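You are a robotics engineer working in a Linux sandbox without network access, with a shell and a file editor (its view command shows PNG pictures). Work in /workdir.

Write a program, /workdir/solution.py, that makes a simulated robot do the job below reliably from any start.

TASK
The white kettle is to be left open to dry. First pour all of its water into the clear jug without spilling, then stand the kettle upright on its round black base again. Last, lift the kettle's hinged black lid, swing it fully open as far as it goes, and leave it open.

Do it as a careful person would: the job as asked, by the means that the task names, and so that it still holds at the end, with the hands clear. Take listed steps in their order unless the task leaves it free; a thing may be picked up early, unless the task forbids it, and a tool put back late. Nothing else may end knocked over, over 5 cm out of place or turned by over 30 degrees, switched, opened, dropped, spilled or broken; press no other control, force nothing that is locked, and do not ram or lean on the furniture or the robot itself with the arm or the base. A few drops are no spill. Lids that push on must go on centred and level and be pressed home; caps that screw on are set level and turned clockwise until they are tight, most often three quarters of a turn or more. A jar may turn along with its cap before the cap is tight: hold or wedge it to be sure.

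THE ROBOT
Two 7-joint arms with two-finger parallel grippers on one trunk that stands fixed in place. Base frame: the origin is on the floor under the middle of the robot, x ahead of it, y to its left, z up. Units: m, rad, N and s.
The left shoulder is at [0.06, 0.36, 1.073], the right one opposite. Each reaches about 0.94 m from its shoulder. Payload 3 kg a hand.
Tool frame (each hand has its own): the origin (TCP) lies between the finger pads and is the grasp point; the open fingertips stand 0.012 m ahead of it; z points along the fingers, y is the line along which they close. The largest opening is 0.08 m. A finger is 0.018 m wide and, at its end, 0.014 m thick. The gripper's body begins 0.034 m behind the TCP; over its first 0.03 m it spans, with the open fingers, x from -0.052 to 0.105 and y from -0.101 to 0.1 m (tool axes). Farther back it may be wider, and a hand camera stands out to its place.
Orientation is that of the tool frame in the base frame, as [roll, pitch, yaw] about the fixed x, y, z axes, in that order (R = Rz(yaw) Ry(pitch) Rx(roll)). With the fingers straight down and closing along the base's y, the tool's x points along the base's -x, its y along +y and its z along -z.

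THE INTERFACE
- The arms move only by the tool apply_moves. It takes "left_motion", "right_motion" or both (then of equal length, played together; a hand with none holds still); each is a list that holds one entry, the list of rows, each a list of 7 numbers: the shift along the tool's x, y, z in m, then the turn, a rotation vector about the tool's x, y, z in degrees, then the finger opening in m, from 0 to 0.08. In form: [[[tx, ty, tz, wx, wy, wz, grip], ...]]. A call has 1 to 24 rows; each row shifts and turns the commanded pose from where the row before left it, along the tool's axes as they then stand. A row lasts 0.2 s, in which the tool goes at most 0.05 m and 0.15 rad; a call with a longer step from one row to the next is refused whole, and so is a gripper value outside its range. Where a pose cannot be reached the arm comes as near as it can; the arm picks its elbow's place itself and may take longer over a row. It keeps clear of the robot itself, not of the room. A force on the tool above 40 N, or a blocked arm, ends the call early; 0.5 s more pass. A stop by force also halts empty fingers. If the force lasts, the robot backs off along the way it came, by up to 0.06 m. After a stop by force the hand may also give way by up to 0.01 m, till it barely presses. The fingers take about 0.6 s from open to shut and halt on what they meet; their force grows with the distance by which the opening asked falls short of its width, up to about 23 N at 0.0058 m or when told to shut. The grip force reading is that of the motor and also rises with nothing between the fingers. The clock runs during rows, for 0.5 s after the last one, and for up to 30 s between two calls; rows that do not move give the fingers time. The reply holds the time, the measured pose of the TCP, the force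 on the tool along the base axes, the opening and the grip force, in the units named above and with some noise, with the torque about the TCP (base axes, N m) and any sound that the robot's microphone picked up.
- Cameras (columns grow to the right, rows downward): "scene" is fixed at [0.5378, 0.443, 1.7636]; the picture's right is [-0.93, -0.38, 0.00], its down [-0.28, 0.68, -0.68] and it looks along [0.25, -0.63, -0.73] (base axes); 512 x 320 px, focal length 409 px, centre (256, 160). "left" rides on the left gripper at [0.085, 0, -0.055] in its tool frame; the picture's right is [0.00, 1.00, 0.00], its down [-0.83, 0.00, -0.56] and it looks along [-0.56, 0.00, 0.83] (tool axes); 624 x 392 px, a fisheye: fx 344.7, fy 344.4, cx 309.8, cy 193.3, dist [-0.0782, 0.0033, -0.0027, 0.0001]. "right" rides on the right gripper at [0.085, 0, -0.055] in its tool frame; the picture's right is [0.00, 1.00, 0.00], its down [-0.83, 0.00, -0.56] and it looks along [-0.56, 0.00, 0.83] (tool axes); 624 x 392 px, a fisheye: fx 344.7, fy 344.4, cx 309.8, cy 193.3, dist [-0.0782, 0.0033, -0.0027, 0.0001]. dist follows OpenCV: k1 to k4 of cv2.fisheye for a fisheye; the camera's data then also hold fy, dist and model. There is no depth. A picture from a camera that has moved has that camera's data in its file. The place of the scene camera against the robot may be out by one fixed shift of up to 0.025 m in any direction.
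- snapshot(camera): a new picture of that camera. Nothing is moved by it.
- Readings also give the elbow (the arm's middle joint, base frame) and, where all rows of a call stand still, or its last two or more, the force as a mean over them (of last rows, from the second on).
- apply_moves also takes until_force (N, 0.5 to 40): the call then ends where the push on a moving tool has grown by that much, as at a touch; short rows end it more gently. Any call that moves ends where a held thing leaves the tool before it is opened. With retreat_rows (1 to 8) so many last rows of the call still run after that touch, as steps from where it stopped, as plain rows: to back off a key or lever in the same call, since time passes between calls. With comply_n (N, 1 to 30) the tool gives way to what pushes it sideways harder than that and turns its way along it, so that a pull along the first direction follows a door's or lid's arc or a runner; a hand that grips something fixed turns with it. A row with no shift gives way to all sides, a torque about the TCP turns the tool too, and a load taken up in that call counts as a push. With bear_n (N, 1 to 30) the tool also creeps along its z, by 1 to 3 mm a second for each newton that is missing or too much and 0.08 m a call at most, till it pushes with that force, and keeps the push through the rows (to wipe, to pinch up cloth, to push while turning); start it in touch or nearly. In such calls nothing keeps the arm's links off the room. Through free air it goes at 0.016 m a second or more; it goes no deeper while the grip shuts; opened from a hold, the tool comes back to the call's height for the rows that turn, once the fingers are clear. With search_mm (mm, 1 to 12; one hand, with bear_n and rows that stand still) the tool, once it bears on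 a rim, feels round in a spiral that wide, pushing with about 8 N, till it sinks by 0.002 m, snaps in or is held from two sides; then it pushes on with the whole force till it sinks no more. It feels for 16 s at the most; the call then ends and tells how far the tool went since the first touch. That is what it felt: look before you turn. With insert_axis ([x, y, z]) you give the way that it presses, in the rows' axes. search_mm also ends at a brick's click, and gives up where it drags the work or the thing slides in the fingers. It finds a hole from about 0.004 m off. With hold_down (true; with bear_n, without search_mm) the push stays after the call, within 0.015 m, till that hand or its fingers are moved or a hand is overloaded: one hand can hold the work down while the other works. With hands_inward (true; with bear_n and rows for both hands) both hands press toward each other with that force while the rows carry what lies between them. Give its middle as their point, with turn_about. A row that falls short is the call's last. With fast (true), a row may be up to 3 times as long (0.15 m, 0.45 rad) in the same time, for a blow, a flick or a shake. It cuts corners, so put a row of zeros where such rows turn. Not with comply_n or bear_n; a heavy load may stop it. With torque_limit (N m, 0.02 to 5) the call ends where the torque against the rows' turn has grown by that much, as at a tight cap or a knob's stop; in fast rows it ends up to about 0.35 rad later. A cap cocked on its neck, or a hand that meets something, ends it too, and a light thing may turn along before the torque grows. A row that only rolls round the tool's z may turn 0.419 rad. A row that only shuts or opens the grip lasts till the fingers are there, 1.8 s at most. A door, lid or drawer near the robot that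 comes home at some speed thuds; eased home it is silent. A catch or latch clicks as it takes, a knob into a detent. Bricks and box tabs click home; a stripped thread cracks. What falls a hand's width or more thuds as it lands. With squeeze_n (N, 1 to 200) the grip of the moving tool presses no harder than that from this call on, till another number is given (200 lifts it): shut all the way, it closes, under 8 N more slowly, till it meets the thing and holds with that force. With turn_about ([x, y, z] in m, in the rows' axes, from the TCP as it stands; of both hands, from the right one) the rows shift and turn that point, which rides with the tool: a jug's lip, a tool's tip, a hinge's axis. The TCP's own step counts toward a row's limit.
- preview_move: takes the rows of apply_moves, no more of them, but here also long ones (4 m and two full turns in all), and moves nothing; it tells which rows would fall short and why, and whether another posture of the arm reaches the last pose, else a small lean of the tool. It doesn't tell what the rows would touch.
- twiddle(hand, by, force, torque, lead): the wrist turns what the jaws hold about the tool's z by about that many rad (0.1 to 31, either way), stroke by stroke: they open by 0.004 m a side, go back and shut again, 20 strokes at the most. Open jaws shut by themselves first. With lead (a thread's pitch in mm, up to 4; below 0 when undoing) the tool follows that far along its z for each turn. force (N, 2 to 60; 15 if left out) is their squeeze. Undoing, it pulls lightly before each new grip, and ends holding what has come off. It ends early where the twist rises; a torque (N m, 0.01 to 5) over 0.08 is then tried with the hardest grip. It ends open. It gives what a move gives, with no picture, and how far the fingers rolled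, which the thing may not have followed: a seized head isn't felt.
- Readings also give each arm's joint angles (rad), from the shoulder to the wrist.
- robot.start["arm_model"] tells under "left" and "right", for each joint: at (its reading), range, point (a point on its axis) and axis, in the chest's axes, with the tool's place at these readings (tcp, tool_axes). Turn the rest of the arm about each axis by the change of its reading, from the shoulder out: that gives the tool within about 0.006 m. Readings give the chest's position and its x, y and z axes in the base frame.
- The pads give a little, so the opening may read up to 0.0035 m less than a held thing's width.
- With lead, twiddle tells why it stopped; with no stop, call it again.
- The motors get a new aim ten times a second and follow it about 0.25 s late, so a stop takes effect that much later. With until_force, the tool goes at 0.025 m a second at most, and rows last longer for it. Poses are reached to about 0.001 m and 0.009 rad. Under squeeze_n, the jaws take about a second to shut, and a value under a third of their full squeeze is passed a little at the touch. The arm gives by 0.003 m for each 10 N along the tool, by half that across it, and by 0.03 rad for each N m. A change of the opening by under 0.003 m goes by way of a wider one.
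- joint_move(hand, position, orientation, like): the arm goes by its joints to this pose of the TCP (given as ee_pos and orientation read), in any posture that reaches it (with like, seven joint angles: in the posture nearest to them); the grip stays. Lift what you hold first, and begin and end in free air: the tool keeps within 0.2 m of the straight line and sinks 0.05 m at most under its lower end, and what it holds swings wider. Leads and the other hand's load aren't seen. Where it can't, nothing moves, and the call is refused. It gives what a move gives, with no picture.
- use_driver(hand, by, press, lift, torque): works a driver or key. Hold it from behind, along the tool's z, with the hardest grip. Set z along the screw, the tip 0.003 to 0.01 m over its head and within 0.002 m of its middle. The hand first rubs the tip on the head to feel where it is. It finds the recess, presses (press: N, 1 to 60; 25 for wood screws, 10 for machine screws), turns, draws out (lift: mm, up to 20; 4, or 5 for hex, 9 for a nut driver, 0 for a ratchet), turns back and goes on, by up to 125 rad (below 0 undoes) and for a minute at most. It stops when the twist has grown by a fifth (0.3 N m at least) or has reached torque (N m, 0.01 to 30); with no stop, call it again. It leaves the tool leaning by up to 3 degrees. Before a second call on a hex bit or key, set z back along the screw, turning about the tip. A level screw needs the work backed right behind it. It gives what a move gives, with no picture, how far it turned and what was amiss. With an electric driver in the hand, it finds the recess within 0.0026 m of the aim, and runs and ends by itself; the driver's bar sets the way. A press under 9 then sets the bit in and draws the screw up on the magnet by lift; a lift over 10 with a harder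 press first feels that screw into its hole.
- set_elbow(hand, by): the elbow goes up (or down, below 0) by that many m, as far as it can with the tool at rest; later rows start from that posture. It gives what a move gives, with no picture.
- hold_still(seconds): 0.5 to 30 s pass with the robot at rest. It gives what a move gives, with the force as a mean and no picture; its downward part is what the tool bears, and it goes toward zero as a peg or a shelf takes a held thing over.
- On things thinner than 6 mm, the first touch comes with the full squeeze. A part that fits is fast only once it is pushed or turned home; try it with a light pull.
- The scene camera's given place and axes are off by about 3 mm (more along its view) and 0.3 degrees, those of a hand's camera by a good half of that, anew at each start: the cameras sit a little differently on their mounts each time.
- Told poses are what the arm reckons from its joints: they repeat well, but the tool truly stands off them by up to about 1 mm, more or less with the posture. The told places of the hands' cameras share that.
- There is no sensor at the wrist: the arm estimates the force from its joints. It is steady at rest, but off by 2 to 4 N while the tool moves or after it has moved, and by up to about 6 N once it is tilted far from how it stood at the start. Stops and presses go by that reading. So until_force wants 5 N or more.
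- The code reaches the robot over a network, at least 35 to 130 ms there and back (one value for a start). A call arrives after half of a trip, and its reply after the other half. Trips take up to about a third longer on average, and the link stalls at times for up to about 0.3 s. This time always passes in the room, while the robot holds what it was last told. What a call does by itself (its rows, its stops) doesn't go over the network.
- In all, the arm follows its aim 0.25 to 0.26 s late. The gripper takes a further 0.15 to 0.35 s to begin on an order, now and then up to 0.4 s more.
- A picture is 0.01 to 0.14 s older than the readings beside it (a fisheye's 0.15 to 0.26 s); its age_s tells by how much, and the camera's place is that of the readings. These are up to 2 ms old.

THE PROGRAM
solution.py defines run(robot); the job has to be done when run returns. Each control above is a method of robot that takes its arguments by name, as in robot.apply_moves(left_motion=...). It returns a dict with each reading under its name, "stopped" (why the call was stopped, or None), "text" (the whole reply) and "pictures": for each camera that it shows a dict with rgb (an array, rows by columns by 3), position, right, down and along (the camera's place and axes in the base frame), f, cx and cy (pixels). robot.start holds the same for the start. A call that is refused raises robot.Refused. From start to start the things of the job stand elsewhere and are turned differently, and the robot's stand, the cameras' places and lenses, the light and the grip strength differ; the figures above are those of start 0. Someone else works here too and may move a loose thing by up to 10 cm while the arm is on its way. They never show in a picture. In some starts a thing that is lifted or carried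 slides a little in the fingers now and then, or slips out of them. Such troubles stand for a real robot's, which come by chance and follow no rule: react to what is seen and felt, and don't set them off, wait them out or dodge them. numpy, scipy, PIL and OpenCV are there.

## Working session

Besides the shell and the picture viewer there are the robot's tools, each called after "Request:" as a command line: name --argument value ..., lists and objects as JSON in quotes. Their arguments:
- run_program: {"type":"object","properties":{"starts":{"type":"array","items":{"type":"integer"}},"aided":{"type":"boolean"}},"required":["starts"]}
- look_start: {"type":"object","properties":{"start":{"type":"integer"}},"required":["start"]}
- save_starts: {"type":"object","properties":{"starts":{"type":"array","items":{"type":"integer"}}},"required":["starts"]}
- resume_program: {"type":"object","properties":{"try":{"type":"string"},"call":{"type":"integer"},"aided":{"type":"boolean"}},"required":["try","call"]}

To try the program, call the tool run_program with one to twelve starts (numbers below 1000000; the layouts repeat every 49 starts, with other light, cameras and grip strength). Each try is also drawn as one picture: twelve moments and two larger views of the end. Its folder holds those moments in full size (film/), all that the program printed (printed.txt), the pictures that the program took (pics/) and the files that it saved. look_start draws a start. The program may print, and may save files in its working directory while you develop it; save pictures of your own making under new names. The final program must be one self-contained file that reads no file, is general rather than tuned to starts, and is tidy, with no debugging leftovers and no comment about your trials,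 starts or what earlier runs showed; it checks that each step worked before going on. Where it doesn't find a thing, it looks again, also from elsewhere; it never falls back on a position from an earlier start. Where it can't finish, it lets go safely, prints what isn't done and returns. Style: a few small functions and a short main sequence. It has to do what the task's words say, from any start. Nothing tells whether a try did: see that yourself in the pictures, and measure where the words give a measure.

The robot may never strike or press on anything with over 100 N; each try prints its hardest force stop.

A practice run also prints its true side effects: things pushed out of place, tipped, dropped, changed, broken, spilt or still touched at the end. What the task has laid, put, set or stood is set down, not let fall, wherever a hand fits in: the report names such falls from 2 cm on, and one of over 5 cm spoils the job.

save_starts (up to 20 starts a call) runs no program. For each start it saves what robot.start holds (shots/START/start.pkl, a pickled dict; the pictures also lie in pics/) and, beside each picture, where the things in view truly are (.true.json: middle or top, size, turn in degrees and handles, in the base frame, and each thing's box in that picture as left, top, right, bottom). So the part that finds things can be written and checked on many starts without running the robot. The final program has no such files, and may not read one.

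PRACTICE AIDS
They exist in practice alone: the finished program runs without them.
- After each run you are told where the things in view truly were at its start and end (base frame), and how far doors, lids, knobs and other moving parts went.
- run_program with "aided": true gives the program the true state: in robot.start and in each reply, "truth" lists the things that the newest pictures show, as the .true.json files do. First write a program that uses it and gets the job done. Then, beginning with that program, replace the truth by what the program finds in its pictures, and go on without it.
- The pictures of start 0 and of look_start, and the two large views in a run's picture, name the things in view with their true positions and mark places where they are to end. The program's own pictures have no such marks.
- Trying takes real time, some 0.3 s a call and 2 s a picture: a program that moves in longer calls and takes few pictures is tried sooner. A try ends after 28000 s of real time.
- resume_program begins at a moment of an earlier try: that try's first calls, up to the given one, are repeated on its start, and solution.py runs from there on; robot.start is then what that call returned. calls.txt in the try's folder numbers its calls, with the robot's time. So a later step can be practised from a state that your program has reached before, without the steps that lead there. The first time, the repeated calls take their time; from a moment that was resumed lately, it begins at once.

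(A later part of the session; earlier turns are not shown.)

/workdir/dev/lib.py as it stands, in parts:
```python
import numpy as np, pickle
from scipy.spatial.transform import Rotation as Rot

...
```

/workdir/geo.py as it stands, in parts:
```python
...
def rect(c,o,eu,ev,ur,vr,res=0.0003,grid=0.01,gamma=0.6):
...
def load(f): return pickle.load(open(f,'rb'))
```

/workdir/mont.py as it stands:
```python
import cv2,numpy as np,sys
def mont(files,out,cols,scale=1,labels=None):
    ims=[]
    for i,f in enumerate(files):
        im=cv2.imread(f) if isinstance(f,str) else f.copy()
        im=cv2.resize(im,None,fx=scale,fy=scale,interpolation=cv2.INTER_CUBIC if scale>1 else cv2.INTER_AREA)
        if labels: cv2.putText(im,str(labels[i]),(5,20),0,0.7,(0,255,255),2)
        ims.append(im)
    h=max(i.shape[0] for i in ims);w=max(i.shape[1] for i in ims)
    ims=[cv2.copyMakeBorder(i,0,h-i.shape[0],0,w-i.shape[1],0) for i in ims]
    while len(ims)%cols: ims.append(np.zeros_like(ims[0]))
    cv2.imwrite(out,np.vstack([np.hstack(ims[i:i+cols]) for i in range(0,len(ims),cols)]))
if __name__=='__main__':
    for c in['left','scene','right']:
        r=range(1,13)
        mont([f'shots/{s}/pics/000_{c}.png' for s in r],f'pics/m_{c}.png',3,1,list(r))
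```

View /workdir/pics/a.png

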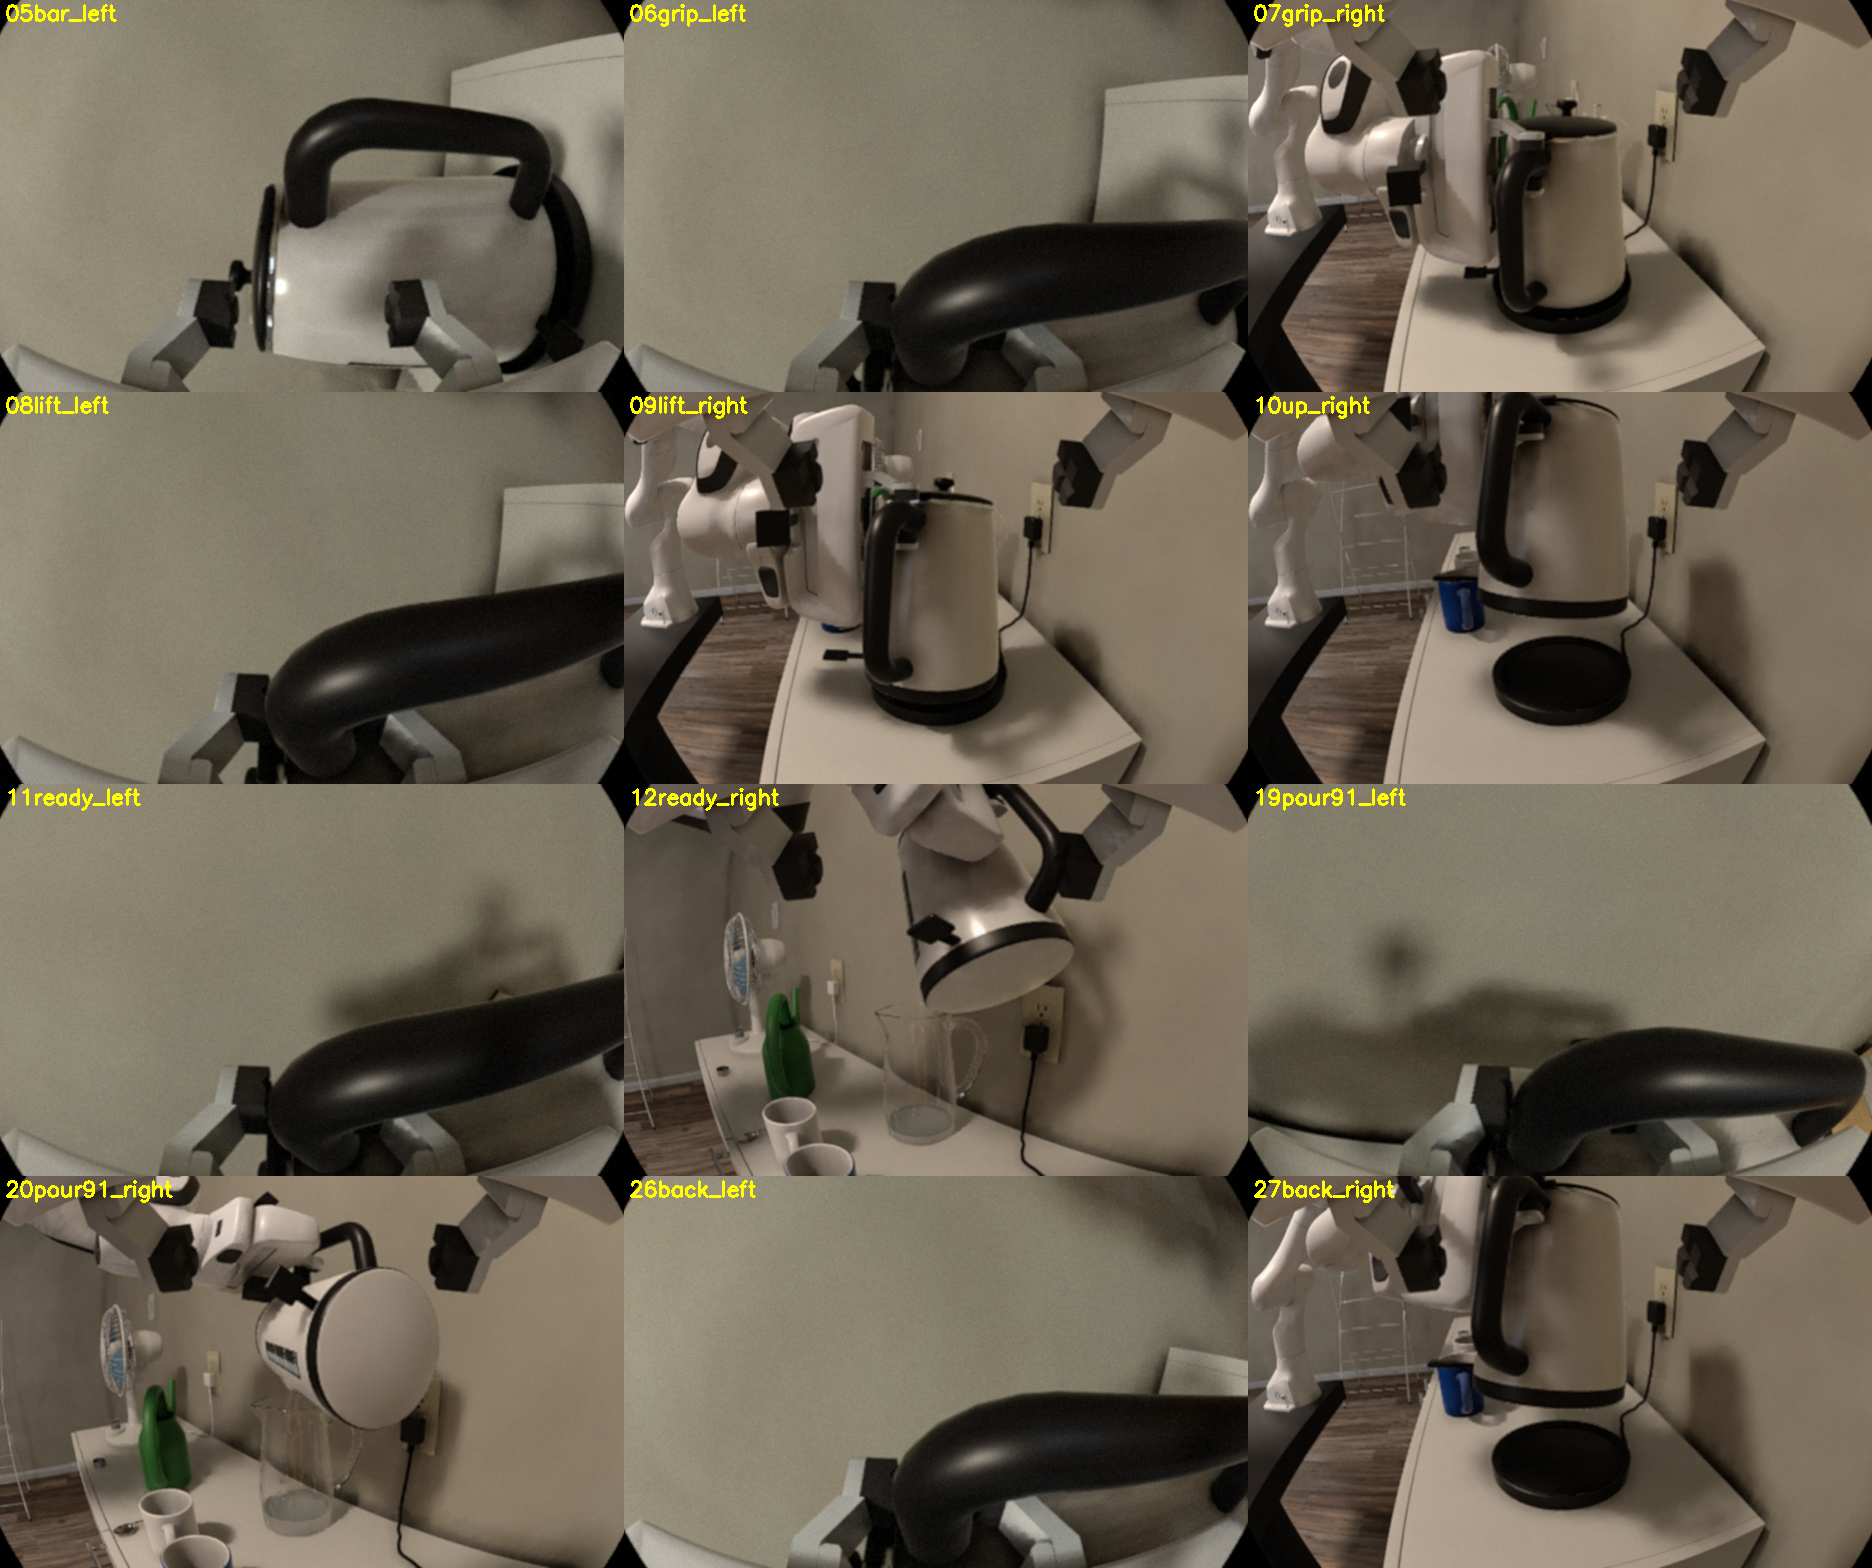

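```bash
mkdir -p /workdir/fin; cd /workdir; cat > fin/p1.py <<'E'
import cv2
import numpy as np
from scipy.spatial.transform import Rotation

inv = np.linalg.inv
X, Y, Z = np.eye(3)


def unit(v):
    return v / (np.linalg.norm(v, axis=-1, keepdims=True) + 1e-12)


def dot(a, b):
    return (a * b).sum(-1)


def pose(place=(0, 0, 0), axes=np.eye(3)):
    m = np.eye(4)
    m[:3, :3], m[:3, 3] = axes, place
    return m


def turn(axis, degrees):
    return pose(axes=Rotation.from_rotvec(axis * np.radians(degrees)).as_matrix())


def frame(z, x_hint):
    z = unit(np.array(z, float))
    x = unit(x_hint - z * dot(x_hint, z))
    return np.column_stack([x, np.cross(z, x), z])


def twist(m):
    """Shift and rotation vector of a pose."""
    return np.r_[m[:3, 3], Rotation.from_matrix(m[:3, :3]).as_rotvec()]


def untwist(v):
    return pose(v[:3], Rotation.from_rotvec(v[3:6]).as_matrix())


def blend(a, b, t):
    return a @ untwist(t * twist(inv(a) @ b))


def apply(m, points):
    return points @ m[:3, :3].T + m[:3, 3]


def heading(m):
    return np.degrees(np.arctan2(-m[0, 1], m[1, 1]))


def tilt(m):
    return np.degrees(np.arccos(np.clip(m[2, 2], -1, 1)))


def stand(place, towards, tipped=0):
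    return pose(place) @ turn(Z, towards) @ turn(Y, tipped)


class Picture:
    """A camera's picture as log brightness, to be read at points of the room."""

    def __init__(self, data):
        self.data, self.f = data, data["f"]
        self.eye = np.array(data["position"], float)
        self.axes = np.array([data["right"], data["down"], data["along"]], float)
        self.light = np.log(cv2.GaussianBlur(np.float32(data["rgb"]).mean(2), (0, 0), 0.7) + 8)

    def pixels(self, points):
        x, y, z = np.moveaxis((points - self.eye) @ self.axes.T, -1, 0)
        if self.data.get("model") == "fisheye":
            r = np.hypot(x, y) + 1e-9
            a = np.minimum(np.arctan2(r, z), 1.4)
            scale = a * np.polyval([*self.data["dist"][::-1], 1], a * a) / r
        else:
            scale = 1 / np.maximum(z, 1e-3)
        return (self.data["cx"] + self.f * x * scale,
                self.data["cy"] + self.data.get("fy", self.f) * y * scale)

    def read(self, points):
        """Log brightness at these points; NaN outside the picture."""
        u, v = self.pixels(points)
        return map_coordinates(self.light, [v, u], order=1, cval=np.nan)
E
sed -i 's/^from scipy.spatial.transform/from scipy.ndimage import map_coordinates\nfrom scipy.spatial.transform/' fin/p1.py
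cat > data.py <<'E'
import glob,pickle,os,re,json,numpy as np
from scipy.spatial.transform import Rotation as Rot
def kpose(tr):
    T={t['name']:t for t in tr}
    if 'kettle' not in T or 'kettle lid' not in T: return None
    k=T['kettle'];l=T['kettle lid']
    M=np.array([[-0.0315,0,0.114],[-0.125,0,0.129],[-0.062,0,0.215],[-0.062,-0.1,0.215]]); W=np.array([k['centre'],k['handles'][0],l['pivot'],np.array(l['pivot'])+0.1*np.array(l['axis'])])
    R=Rot.align_vectors(W-W.mean(0),M-M.mean(0))[0].as_matrix(); K=np.eye(4);K[:3,:3]=R;K[:3,3]=W.mean(0)-R@M.mean(0); return K
def jpos(tr):
    for j in tr:
        if j['name']=='water jug':
            a=np.radians(j['yaw']); return np.array([j['centre'][0]-0.0245*np.cos(a),j['centre'][1]-0.0245*np.sin(a),0.8]),j['yaw']
def hand(r,h):
    M=np.eye(4);M[:3,:3]=Rot.from_euler('xyz',r[h+'_orientation']).as_matrix();M[:3,3]=r[h+'_ee_pos'];return M
def groups(d):
    G=[];J=None
    for f in sorted(glob.glob(d+'/v_*.pkl')):
        m=re.match(r'v_\d\d(.*)_(\w+)\.pkl',os.path.basename(f)); c=pickle.load(open(f,'rb'))
        if not(G and G[-1]['name']==m[1] and m[2] not in G[-1]['pics'] and 'right' not in G[-1]['pics']): G.append(dict(name=m[1],pics={},tr=[],read=c['read'],run=d))
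        G[-1]['pics'][m[2]]=c; G[-1]['tr']+=c['truth']
    for g in G:
        g['K']=kpose(g['tr']); J=jpos(g['tr']) or J; g['J']=J
        g['lid']=([t['now'] for t in g['tr'] if t['name']=='kettle lid']+[None])[0]
    return G
def shot(s):
    st=pickle.load(open(f'shots/{s}/start.pkl','rb')); tr=[t for c in('scene','left','right') for t in json.load(open(f'shots/{s}/pics/000_{c}.true.json'))['things']]
    return st,kpose(tr),jpos(tr)
RUNS=[f'runs/012_start{s}' for s in range(5,17)]
E
python - <<'E'
import sys; sys.path.insert(0,'fin')
from data import *; from p1 import *; from geo import rect; from mont import mont
G=groups(RUNS[4]); print([(g['name'],list(g['pics']),g['K'] is not None) for g in G])
ims=[]
g=[g for g in G if g['name']=='bar'][0]; K=g['K']
for nm,cam in(('kettle','right'),('bar','left')):
    g=[g for g in G if g['name']==nm][0]; K=g['K']; c=dict(g['pics'][cam]); 
    for k in('position','right','down','along'): c[k]=np.array(c[k])
    ims.append(rect(c,K[:3,3],K[:3,0],K[:3,2],(-0.15,0.1),(-0.01,0.26),res=0.00035))
mont(ims,'pics/a.png',2)
E
```

```text
[('jug', ['left'], True), ('kettle', ['right'], True), ('post', ['right'], True), ('atpost', ['right'], True), ('turned', ['right'], True), ('bar', ['left'], True), ('grip', ['left', 'right'], True), ('lift', ['left', 'right'], True), ('up', ['right'], True), ('ready', ['left', 'right'], True), ('pour60', ['left', 'right'], True), ('pour70', ['right'], True), ('pour77', ['left', 'right'], True), ('pour84', ['right'], True), ('pour91', ['left', 'right'], True), ('pour98', ['right'], True), ('pour105', ['right'], True), ('pour112', ['left', 'right'], True), ('drained', ['right'], True), ('back', ['left', 'right'], True), ('down', ['right'], True), ('down', ['left', 'right'], True), ('touch', ['right'],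 True), ('stood', ['right'], True), ('knob', ['right'], True), ('atknob', ['right'], True), ('lid75', ['right'], True), ('lid86', ['right'], True), ('end', ['right'], True)]
```

View /workdir/pics/a.png

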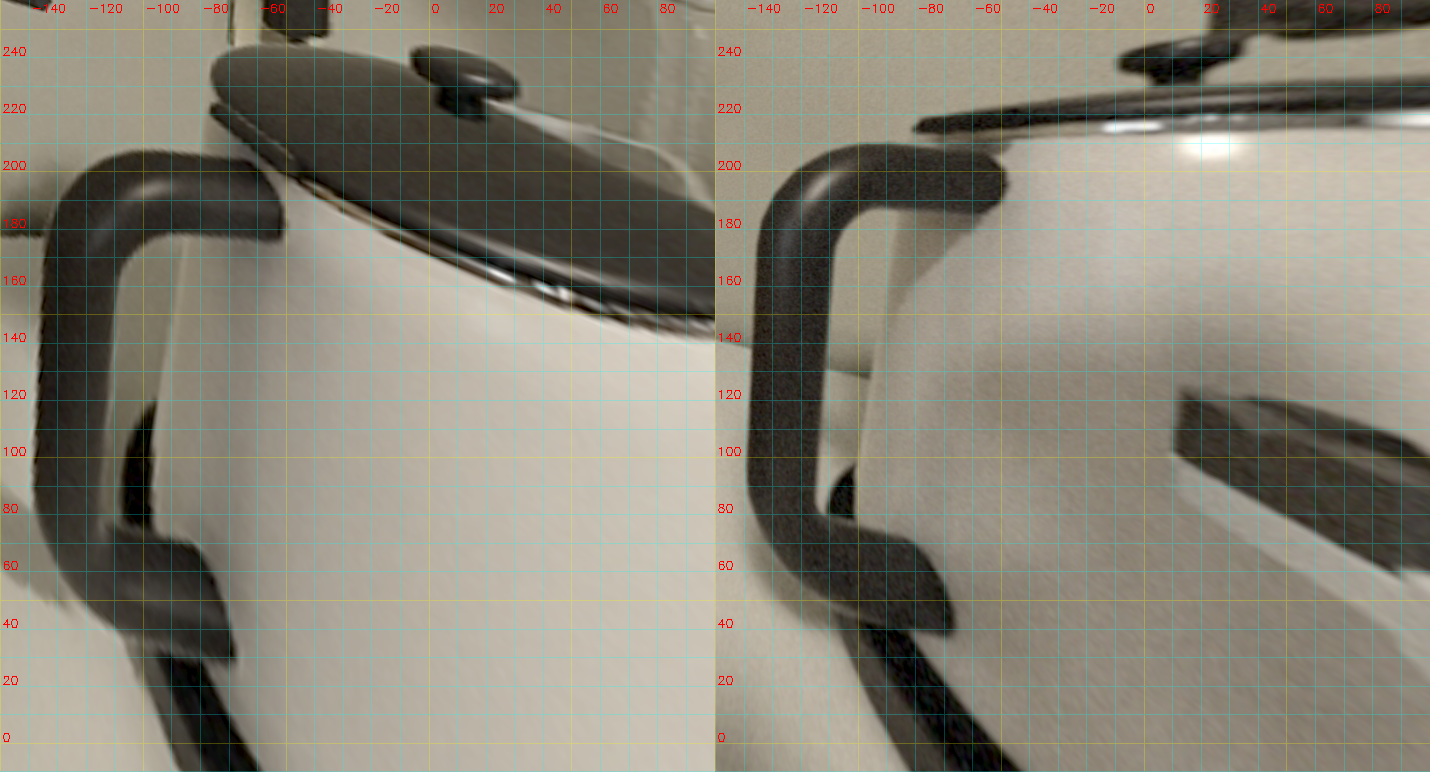

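```bash
cd /workdir; cat > cal.py <<'E'
import sys; sys.path.insert(0,'fin')
from data import *; from p1 import *
from scipy.interpolate import CubicSpline
from scipy.optimize import least_squares
from mont import mont
H0=np.array([(-68,191.5),(-85,193.5),(-101,194),(-114,187),(-121,172),(-123.5,145),(-125.5,115),(-126,88),(-122,68),(-110,57),(-88,52)])*1e-3
S=dict(H=H0,hr=np.full(len(H0),0.0115),hw=np.array([1.0]),lid=np.array([0.0,0.2135,0.058,0.007]),knob=np.array([0.012,0.235,0.0115,0.005]),rings=np.array([[0.033,0.0775],[0.016,0.078],[0.0,0.0895],[0.023,0.0895]]))
A=np.linspace(0,2*np.pi,48,endpoint=False); C=np.c_[np.cos(A),np.sin(A),0*A]
def ell(eye,c,a,step):
    e=(eye-c)/a; u=unit(np.cross(e,Z+[0.01,0,0])); v=unit(np.cross(e,u)); d2=dot(e,e)
    p=e/d2+np.sqrt(1-1/d2)*(C[::step,:1]*u+C[::step,1:2]*v); return c+a*p,unit(p/a)
def hidden(eye,P):
    d=eye-P; t=-dot(P[:,:2],d[:,:2])/dot(d[:,:2],d[:,:2]); ends=np.sort((np.array([0.016,0.21])-P[:,2:])/(d[:,2:]+1e-9),-1)
    t=np.clip(t,ends[:,0],ends[:,1]); q=P+t[:,None]*d
    return (t>0)&(t<1)&(np.hypot(q[:,0],q[:,1])<np.interp(q[:,2],[0.016,0.21],[0.077,0.059]))
def outline(eye,S,seated):
    n=len(S['H']); sp=CubicSpline(np.arange(n),np.c_[S['H'][:,0],np.zeros(n),S['H'][:,1]]); t=np.linspace(0,n-1,31); c=sp(t); T=unit(sp(t,1)); r=np.interp(t,np.arange(n),S['hr'])
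    v=unit(eye-c); N=unit(np.cross(T,v)); out=[]
    r=r*np.sqrt(1+(S['hw'][0]**2-1)*N[:,1]**2)
    for s in(1,-1): out.append((c+s*r[:,None]*N,s*N,np.abs(dot(T,v))<0.8,0))
    x,z,r,h=S['lid']; P,N=ell(eye,np.array([x,0,z]),np.array([r,r,h]),1); out.append((P,N,(P[:,0]<0.04)&(P[:,0]>-0.053),1))
    x,z,r,h=S['knob']; P,N=ell(eye,np.array([x,0,z]),np.array([r,r,h]),4); out.append((P,N,N[:,2]>-0.5,2))
    for i,(up,near,use) in enumerate(((1,1,True),(-1,1,not seated),(-1,1,seated),(1,-1,seated))):
        z,r=S['rings'][i]; P=r*C+z*Z; v=unit(eye-P); N=unit(np.cross(np.cross(Z,C),v)); N*=up*np.sign(N[:,2:])
        out.append((P,N,(near*dot(C,v)>0.1)&use,3+i))
    P,N,ok=[np.concatenate([o[i] for o in out]) for i in range(3)]; lab=np.concatenate([np.full(len(o[0]),o[3]) for o in out])
    return P,N,ok&~hidden(eye,P),lab
def edges(pic,K,P,N,R):
    eye=apply(inv(K),pic.eye); px=np.linalg.norm(P-eye,axis=1)/pic.f; s=np.arange(-R-3,R+3.1,0.5)
    L=pic.read(apply(K,P[:,None]+(px[:,None]*s)[...,None]*N[:,None])); I=np.exp(L)
    g=np.nan_to_num(I[:,4:]-I[:,:-4])/np.nan_to_num(I[:,4:]+I[:,:-4],nan=1); g=g[:,4:-4]; s=s[6:-6]
    gl=np.nan_to_num(I[:,2:]-I[:,:-2])[:,5:-5]
    k=np.argmax(gl*(g>0.12),1); i=np.arange(len(P)); ok=(g[i,k]>0.12)&(k>0)&(k<len(s)-1); k=np.clip(k,1,len(s)-2)
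    a,b,c=gl[i,k-1],gl[i,k],gl[i,k+1]; o=s[k]+0.25*np.clip((a-c)/(a-2*b+c-1e-9),-2,2)
    return o*px,px,ok
def fit(pic,K,S,seated,Rs=(8,5,3,3)):
    K0=K
    for R in Rs:
        P,N,ok,lab=outline(apply(inv(K),pic.eye),S,seated); o,px,f=edges(pic,K,P,N,R); f&=ok
        J=np.c_[N,np.cross(P-[0,0,.12],N)]/px[:,None]; r=o/px; D=np.array([1/.0015]*3+[1/.006]*3); x0=twist(inv(K0@pose([0,0,.12]))@K@pose([0,0,.12])); x=np.zeros(6)
        for _ in range(5):
            w=f/(1+((r-J@x)/(R/3))**2)**2*0.3
            x=np.linalg.solve(J.T@(w[:,None]*J)+np.diag(D*D),J.T@(w*r)-D*D*x0)
        K=K@pose([0,0,.12])@untwist(x)@pose([0,0,-.12])
    return K
def draw(pic,K,P,N,ok,f=None,sc=2):
    im=cv2.resize(pic.data['rgb'][...,::-1],None,fx=sc,fy=sc,interpolation=cv2.INTER_CUBIC); im=(255*(im/255.)**0.7).astype(np.uint8)
    u,v=pic.pixels(apply(K,P))
    for i in np.nonzero(ok)[0]: cv2.circle(im,(int((u[i]+.5)*sc),int((v[i]+.5)*sc)),2,(0,255,0) if f is None or f[i] else (0,0,255),-1)
    return im[::-1,::-1].copy() if pic.axes[1][2]>0.05 else im
if __name__=='__main__':
    D=[]
    for d in RUNS:
        for g in groups(d):
            if g['name'] in('kettle','post','turned','bar','up','ready','pour77','pour112','back','stood','knob','jug'):
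                for cam,c in g['pics'].items(): D.append([Picture(c),g['K'],g['name'] in('kettle','post','turned','bar','stood','knob','jug'),g['K'],g['name']+cam])
    keys=list(S); sizes=[S[k].size for k in keys]; v0=np.concatenate([S[k].ravel() for k in keys])
    def unpack(v): return {k:a.reshape(S[k].shape) for k,a in zip(keys,np.split(v,np.cumsum(sizes)[:-1]))}
    v=v0.copy()
    for it in range(5):
        Sv=unpack(v); Hh=np.zeros((len(v),len(v))); b=np.zeros(len(v)); res={}
        for d in D:
            pic=d[0]; K=d[1]=fit(pic,d[3],Sv,d[2]); eye=apply(inv(K),pic.eye); P,N,ok,lab=outline(eye,Sv,d[2]); o,px,f=edges(pic,K,P,N,4 if it<2 else 3); f&=ok
            Js=np.stack([dot(outline(eye,unpack(v+1e-5*e),d[2])[0]-P,N)/1e-5 for e in np.eye(len(v))],1)/px[:,None]; r=o/px
            Jp=np.c_[N,np.cross(P-[0,0,.12],N)]/px[:,None]; Dp=np.array([1/.0015]*3+[1/.006]*3); x0=twist(inv(d[3]@pose([0,0,.12]))@K@pose([0,0,.12]))
            w=f/(1+(r/(2 if it<2 else 1))**2)**2*0.3; Hpp=Jp.T@(w[:,None]*Jp)+np.diag(Dp*Dp); Hps=Jp.T@(w[:,None]*Js); bp=Jp.T@(w*r)-Dp*Dp*x0
            Hh+=Js.T@(w[:,None]*Js)-Hps.T@np.linalg.solve(Hpp,Hps); b+=Js.T@(w*r)-Hps.T@np.linalg.solve(Hpp,bp)
            for l in range(7): res.setdefault(l,[]).extend(r[f&(lab==l)])
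        pr=np.full(len(v),1/0.0004**2); pr[sizes[0]+sizes[1]]=1/0.05**2
        v=v+np.linalg.solve(Hh+np.diag(pr),b)
        print(it,{l:(len(r),round(np.median(r),2),round(np.median(np.abs(r)),2)) for l,r in res.items()})
    Sv=unpack(v); pickle.dump(Sv,open('shape.pkl','wb'))
    for k in Sv: print(k,np.round(Sv[k]*1e3,1).tolist())
    E={}
    for d in D: E.setdefault(d[4],[]).append(twist(inv(d[3])@d[1])*([1e3]*3+[57.3]*3))
    for k,e in E.items(): print(k,np.round(np.mean(e,0),1),np.round(np.std(e,0),1))
    ims=[]
    for d in D[:16]:
        P,N,ok,lab=outline(apply(inv(d[1]),d[0].eye),Sv,d[2]); o,px,f=edges(d[0],d[1],P,N,3); ims.append(draw(d[0],d[1],P,N,ok,f&(np.abs(o/px)<1.2),1))
    mont(ims[:15],'pics/a.png',3)
E
time python cal.py | sed 's/np.float64//g'
```

```text
0 {0: (4688, (-0.23), (0.9)), 1: (2489, (0.82), (1.01)), 2: (423, (0.98), (1.41)), 3: (2155, (-0.32), (0.7)), 4: (1094, (0.12), (0.53)), 5: (921, (-0.18), (0.62)), 6: (464, (0.0), (0.66))}
1 {0: (4955, (-0.19), (0.67)), 1: (2561, (0.47), (0.81)), 2: (446, (0.72), (1.03)), 3: (2177, (-0.2), (0.34)), 4: (1090, (-0.08), (0.29)), 5: (914, (-0.17), (0.46)), 6: (464, (-0.05), (0.58))}
2 {0: (4791, (-0.17), (0.49)), 1: (2519, (0.26), (0.65)), 2: (426, (0.39), (0.69)), 3: (2146, (-0.08), (0.26)), 4: (1103, (-0.02), (0.23)), 5: (893, (-0.1), (0.37)), 6: (436, (-0.05), (0.5))}
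3 {0: (4810, (-0.16), (0.44)), 1: (2562, (0.2), (0.62)), 2: (436, (0.23), (0.59)), 3: (2153, (-0.07), (0.24)), 4: (1102, (-0.01), (0.23)), 5: (897, (-0.04), (0.33)), 6: (435, (-0.02), (0.49))}
4 {0: (4800, (-0.13), (0.39)), 1: (2615, (0.15), (0.6)), 2: (436, (0.14), (0.53)), 3: (2149, (-0.05), (0.24)), 4: (1105, (-0.01), (0.22)), 5: (898, (-0.02), (0.33)), 6: (434, (-0.0), (0.47))}
H [[-67.9, 193.2], [-84.8, 195.1], [-101.2, 194.3], [-113.8, 186.7], [-120.9, 172.1], [-123.0, 145.1], [-124.9, 115.2], [-126.0, 87.1], [-120.5, 70.1], [-108.0, 60.3], [-87.7, 54.1]]
hr [11.0, 11.5, 11.7, 11.6, 11.7, 11.4, 10.9, 10.5, 10.8, 11.0, 11.6]
hw [994.7]
lid [-0.0, 213.9, 59.0, 8.9]
knob [13.0, 237.1, 11.7, 5.2]
rings [[32.2, 78.5], [16.8, 76.7], [1.0, 89.7], [22.1, 89.7]]
jugleft [-0.8  0.1  0.7 -0.   0.   0. ] [2.  1.4 0.9 0.1 0.1 0. ]
kettleright [-1.  -0.7 -0.1 -0.1  0.   0.1] [1.3 0.9 0.8 0.1 0.1 0.1]
postright [ 0.1 -0.6  0.5 -0.   0.   0. ] [1.1 0.6 1.3 0.1 0.  0.1]
turnedright [ 0.3 -0.6 -0.4  0.  -0.   0. ] [1.4 0.9 1.  0.1 0.1 0.1]
barleft [-1.1  0.4  1.9 -0.   0.1  0. ] [2.4 1.5 1.3 0.1 0.2 0.1]
upright [ 0.3 -0.3  0.1 -0.  -0.  -0. ] [0.4 0.8 1.  0.  0.  0.1]
readyleft [-0.   0.1 -0.   0.  -0.  -0. ] [0.5 0.8 0.5 0.1 0.  0.1]
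readyright [ 0.7  0.1 -0.  -0.  -0.  -0. ] [1.4 0.8 0.7 0.1 0.2 0.1]
pour77left [-0.2 -0.1  0.1  0.   0.   0. ] [0.7 0.6 0.5 0.1 0.1 0.1]
pour77right [ 0.9  0.   0.1  0.  -0.  -0. ] [0.9 0.6 0.8 0.1 0.2 0.1]
pour112left [-0.3 -0.1 -0.4 -0.  -0.   0. ] [0.7 0.5 0.9 0.1 0.1 0.1]
pour112right [ 1.4 -0.   0.5 -0.  -0.1  0. ] [0.7 0.7 0.5 0.1 0.1 0. ]
backleft [ 0.2  0.1  0.1  0.   0.  -0. ] [0.5 0.8 0.7 0.  0.  0.1]
backright [ 0.1 -0.5 -0.  -0.  -0.   0. ] [0.7 0.7 0.7 0.  0.  0.1]
stoodright [ 0.2 -0.5 -0.4 -0.  -0.   0. ] [1.4 0.8 0.8 0.1 0.1 0.1]
knobright [ 0.5 -0.3  0.1  0.   0.  -0. ] [0.9 0.7 0.6 0.1 0.1 0. ]
real	1m1.659s
user	1m0.106s
sys	0m0.639s
```

View /workdir/pics/a.png

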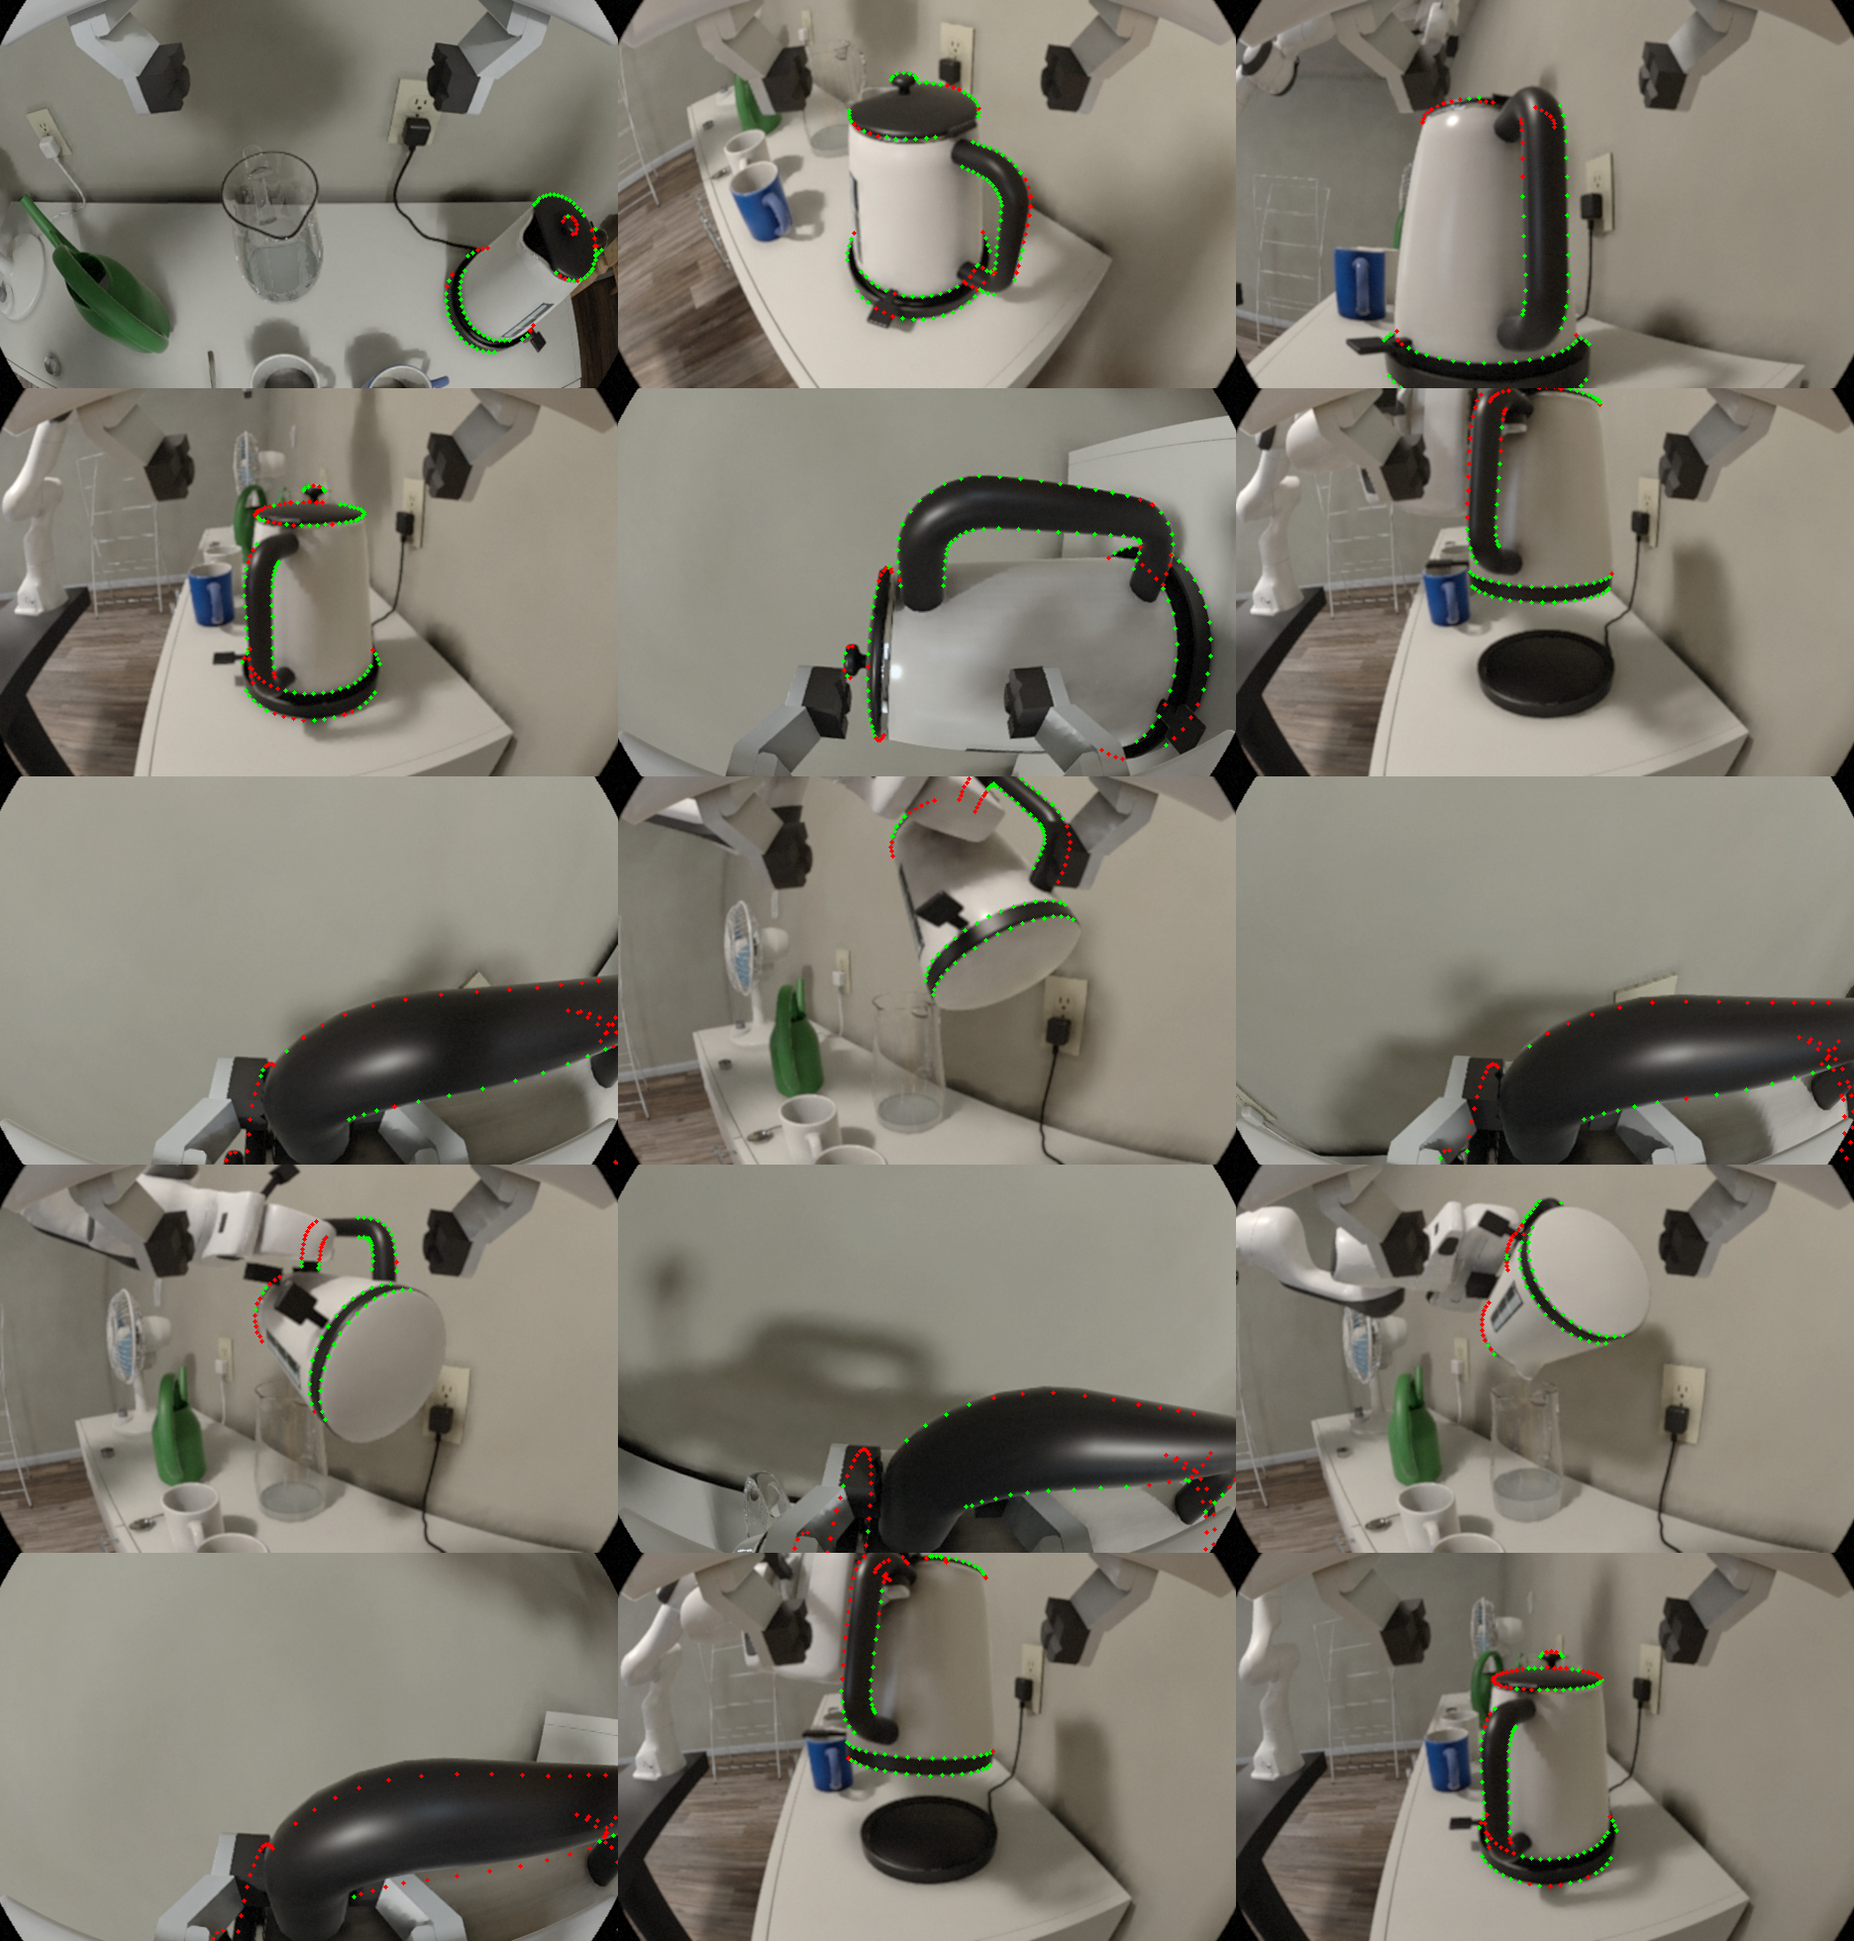

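```bash
cd /workdir; python - <<'E'
import sys; sys.path.insert(0,'fin')
from data import *; from p1 import *; from geo import rect; from mont import mont
rows={}
for d in RUNS:
    for g in groups(d):
        for nm,cam in(('ready','right'),('jug','left'),('drained','right'),('pour70','right')):
            if g['name']==nm:
                c=dict(g['pics'][cam]); J=g['J'][0]
                for k in('position','right','down','along'): c[k]=np.array(c[k])
                u=unit(np.cross(J-c['position'],Z))
                if nm=='jug': rows.setdefault('jugtop',[]).append(rect(c,J+0.209*Z,u,np.cross(Z,u),(-.09,.09),(-.2,.1),res=0.0006,grid=0,gamma=1)); rows.setdefault('jugbot',[]).append(rect(c,J+0.015*Z,u,np.cross(Z,u),(-.09,.09),(-.1,.2),res=0.0006,grid=0,gamma=1))
                else: rows.setdefault(nm,[]).append(rect(c,J,u,Z,(-.09,.09),(-.05,.25),res=0.0006,grid=0,gamma=1))
ims=[]
def st(a): 
    a=a.astype(float); lo,hi=np.percentile(a,[1,99.5]); return np.clip((a-lo)/(hi-lo)*255,0,255).astype(np.uint8)
for k,v in rows.items():
    m=st(np.mean(v,0))
    for x in range(0,300,50): cv2.line(m,(x,0),(x,8),(0,0,255),1)
    for y in range(0,500,50): cv2.line(m,(0,y),(8,y),(0,0,255),1)
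    ims.append(m)
ims.append(st(rows['drained'][8]))
ims+= [st(a) for a in rows['ready']]
mont(ims,'pics/a.png',6,1,list(rows)+['']*13)
E
```

```text
(no output)
```

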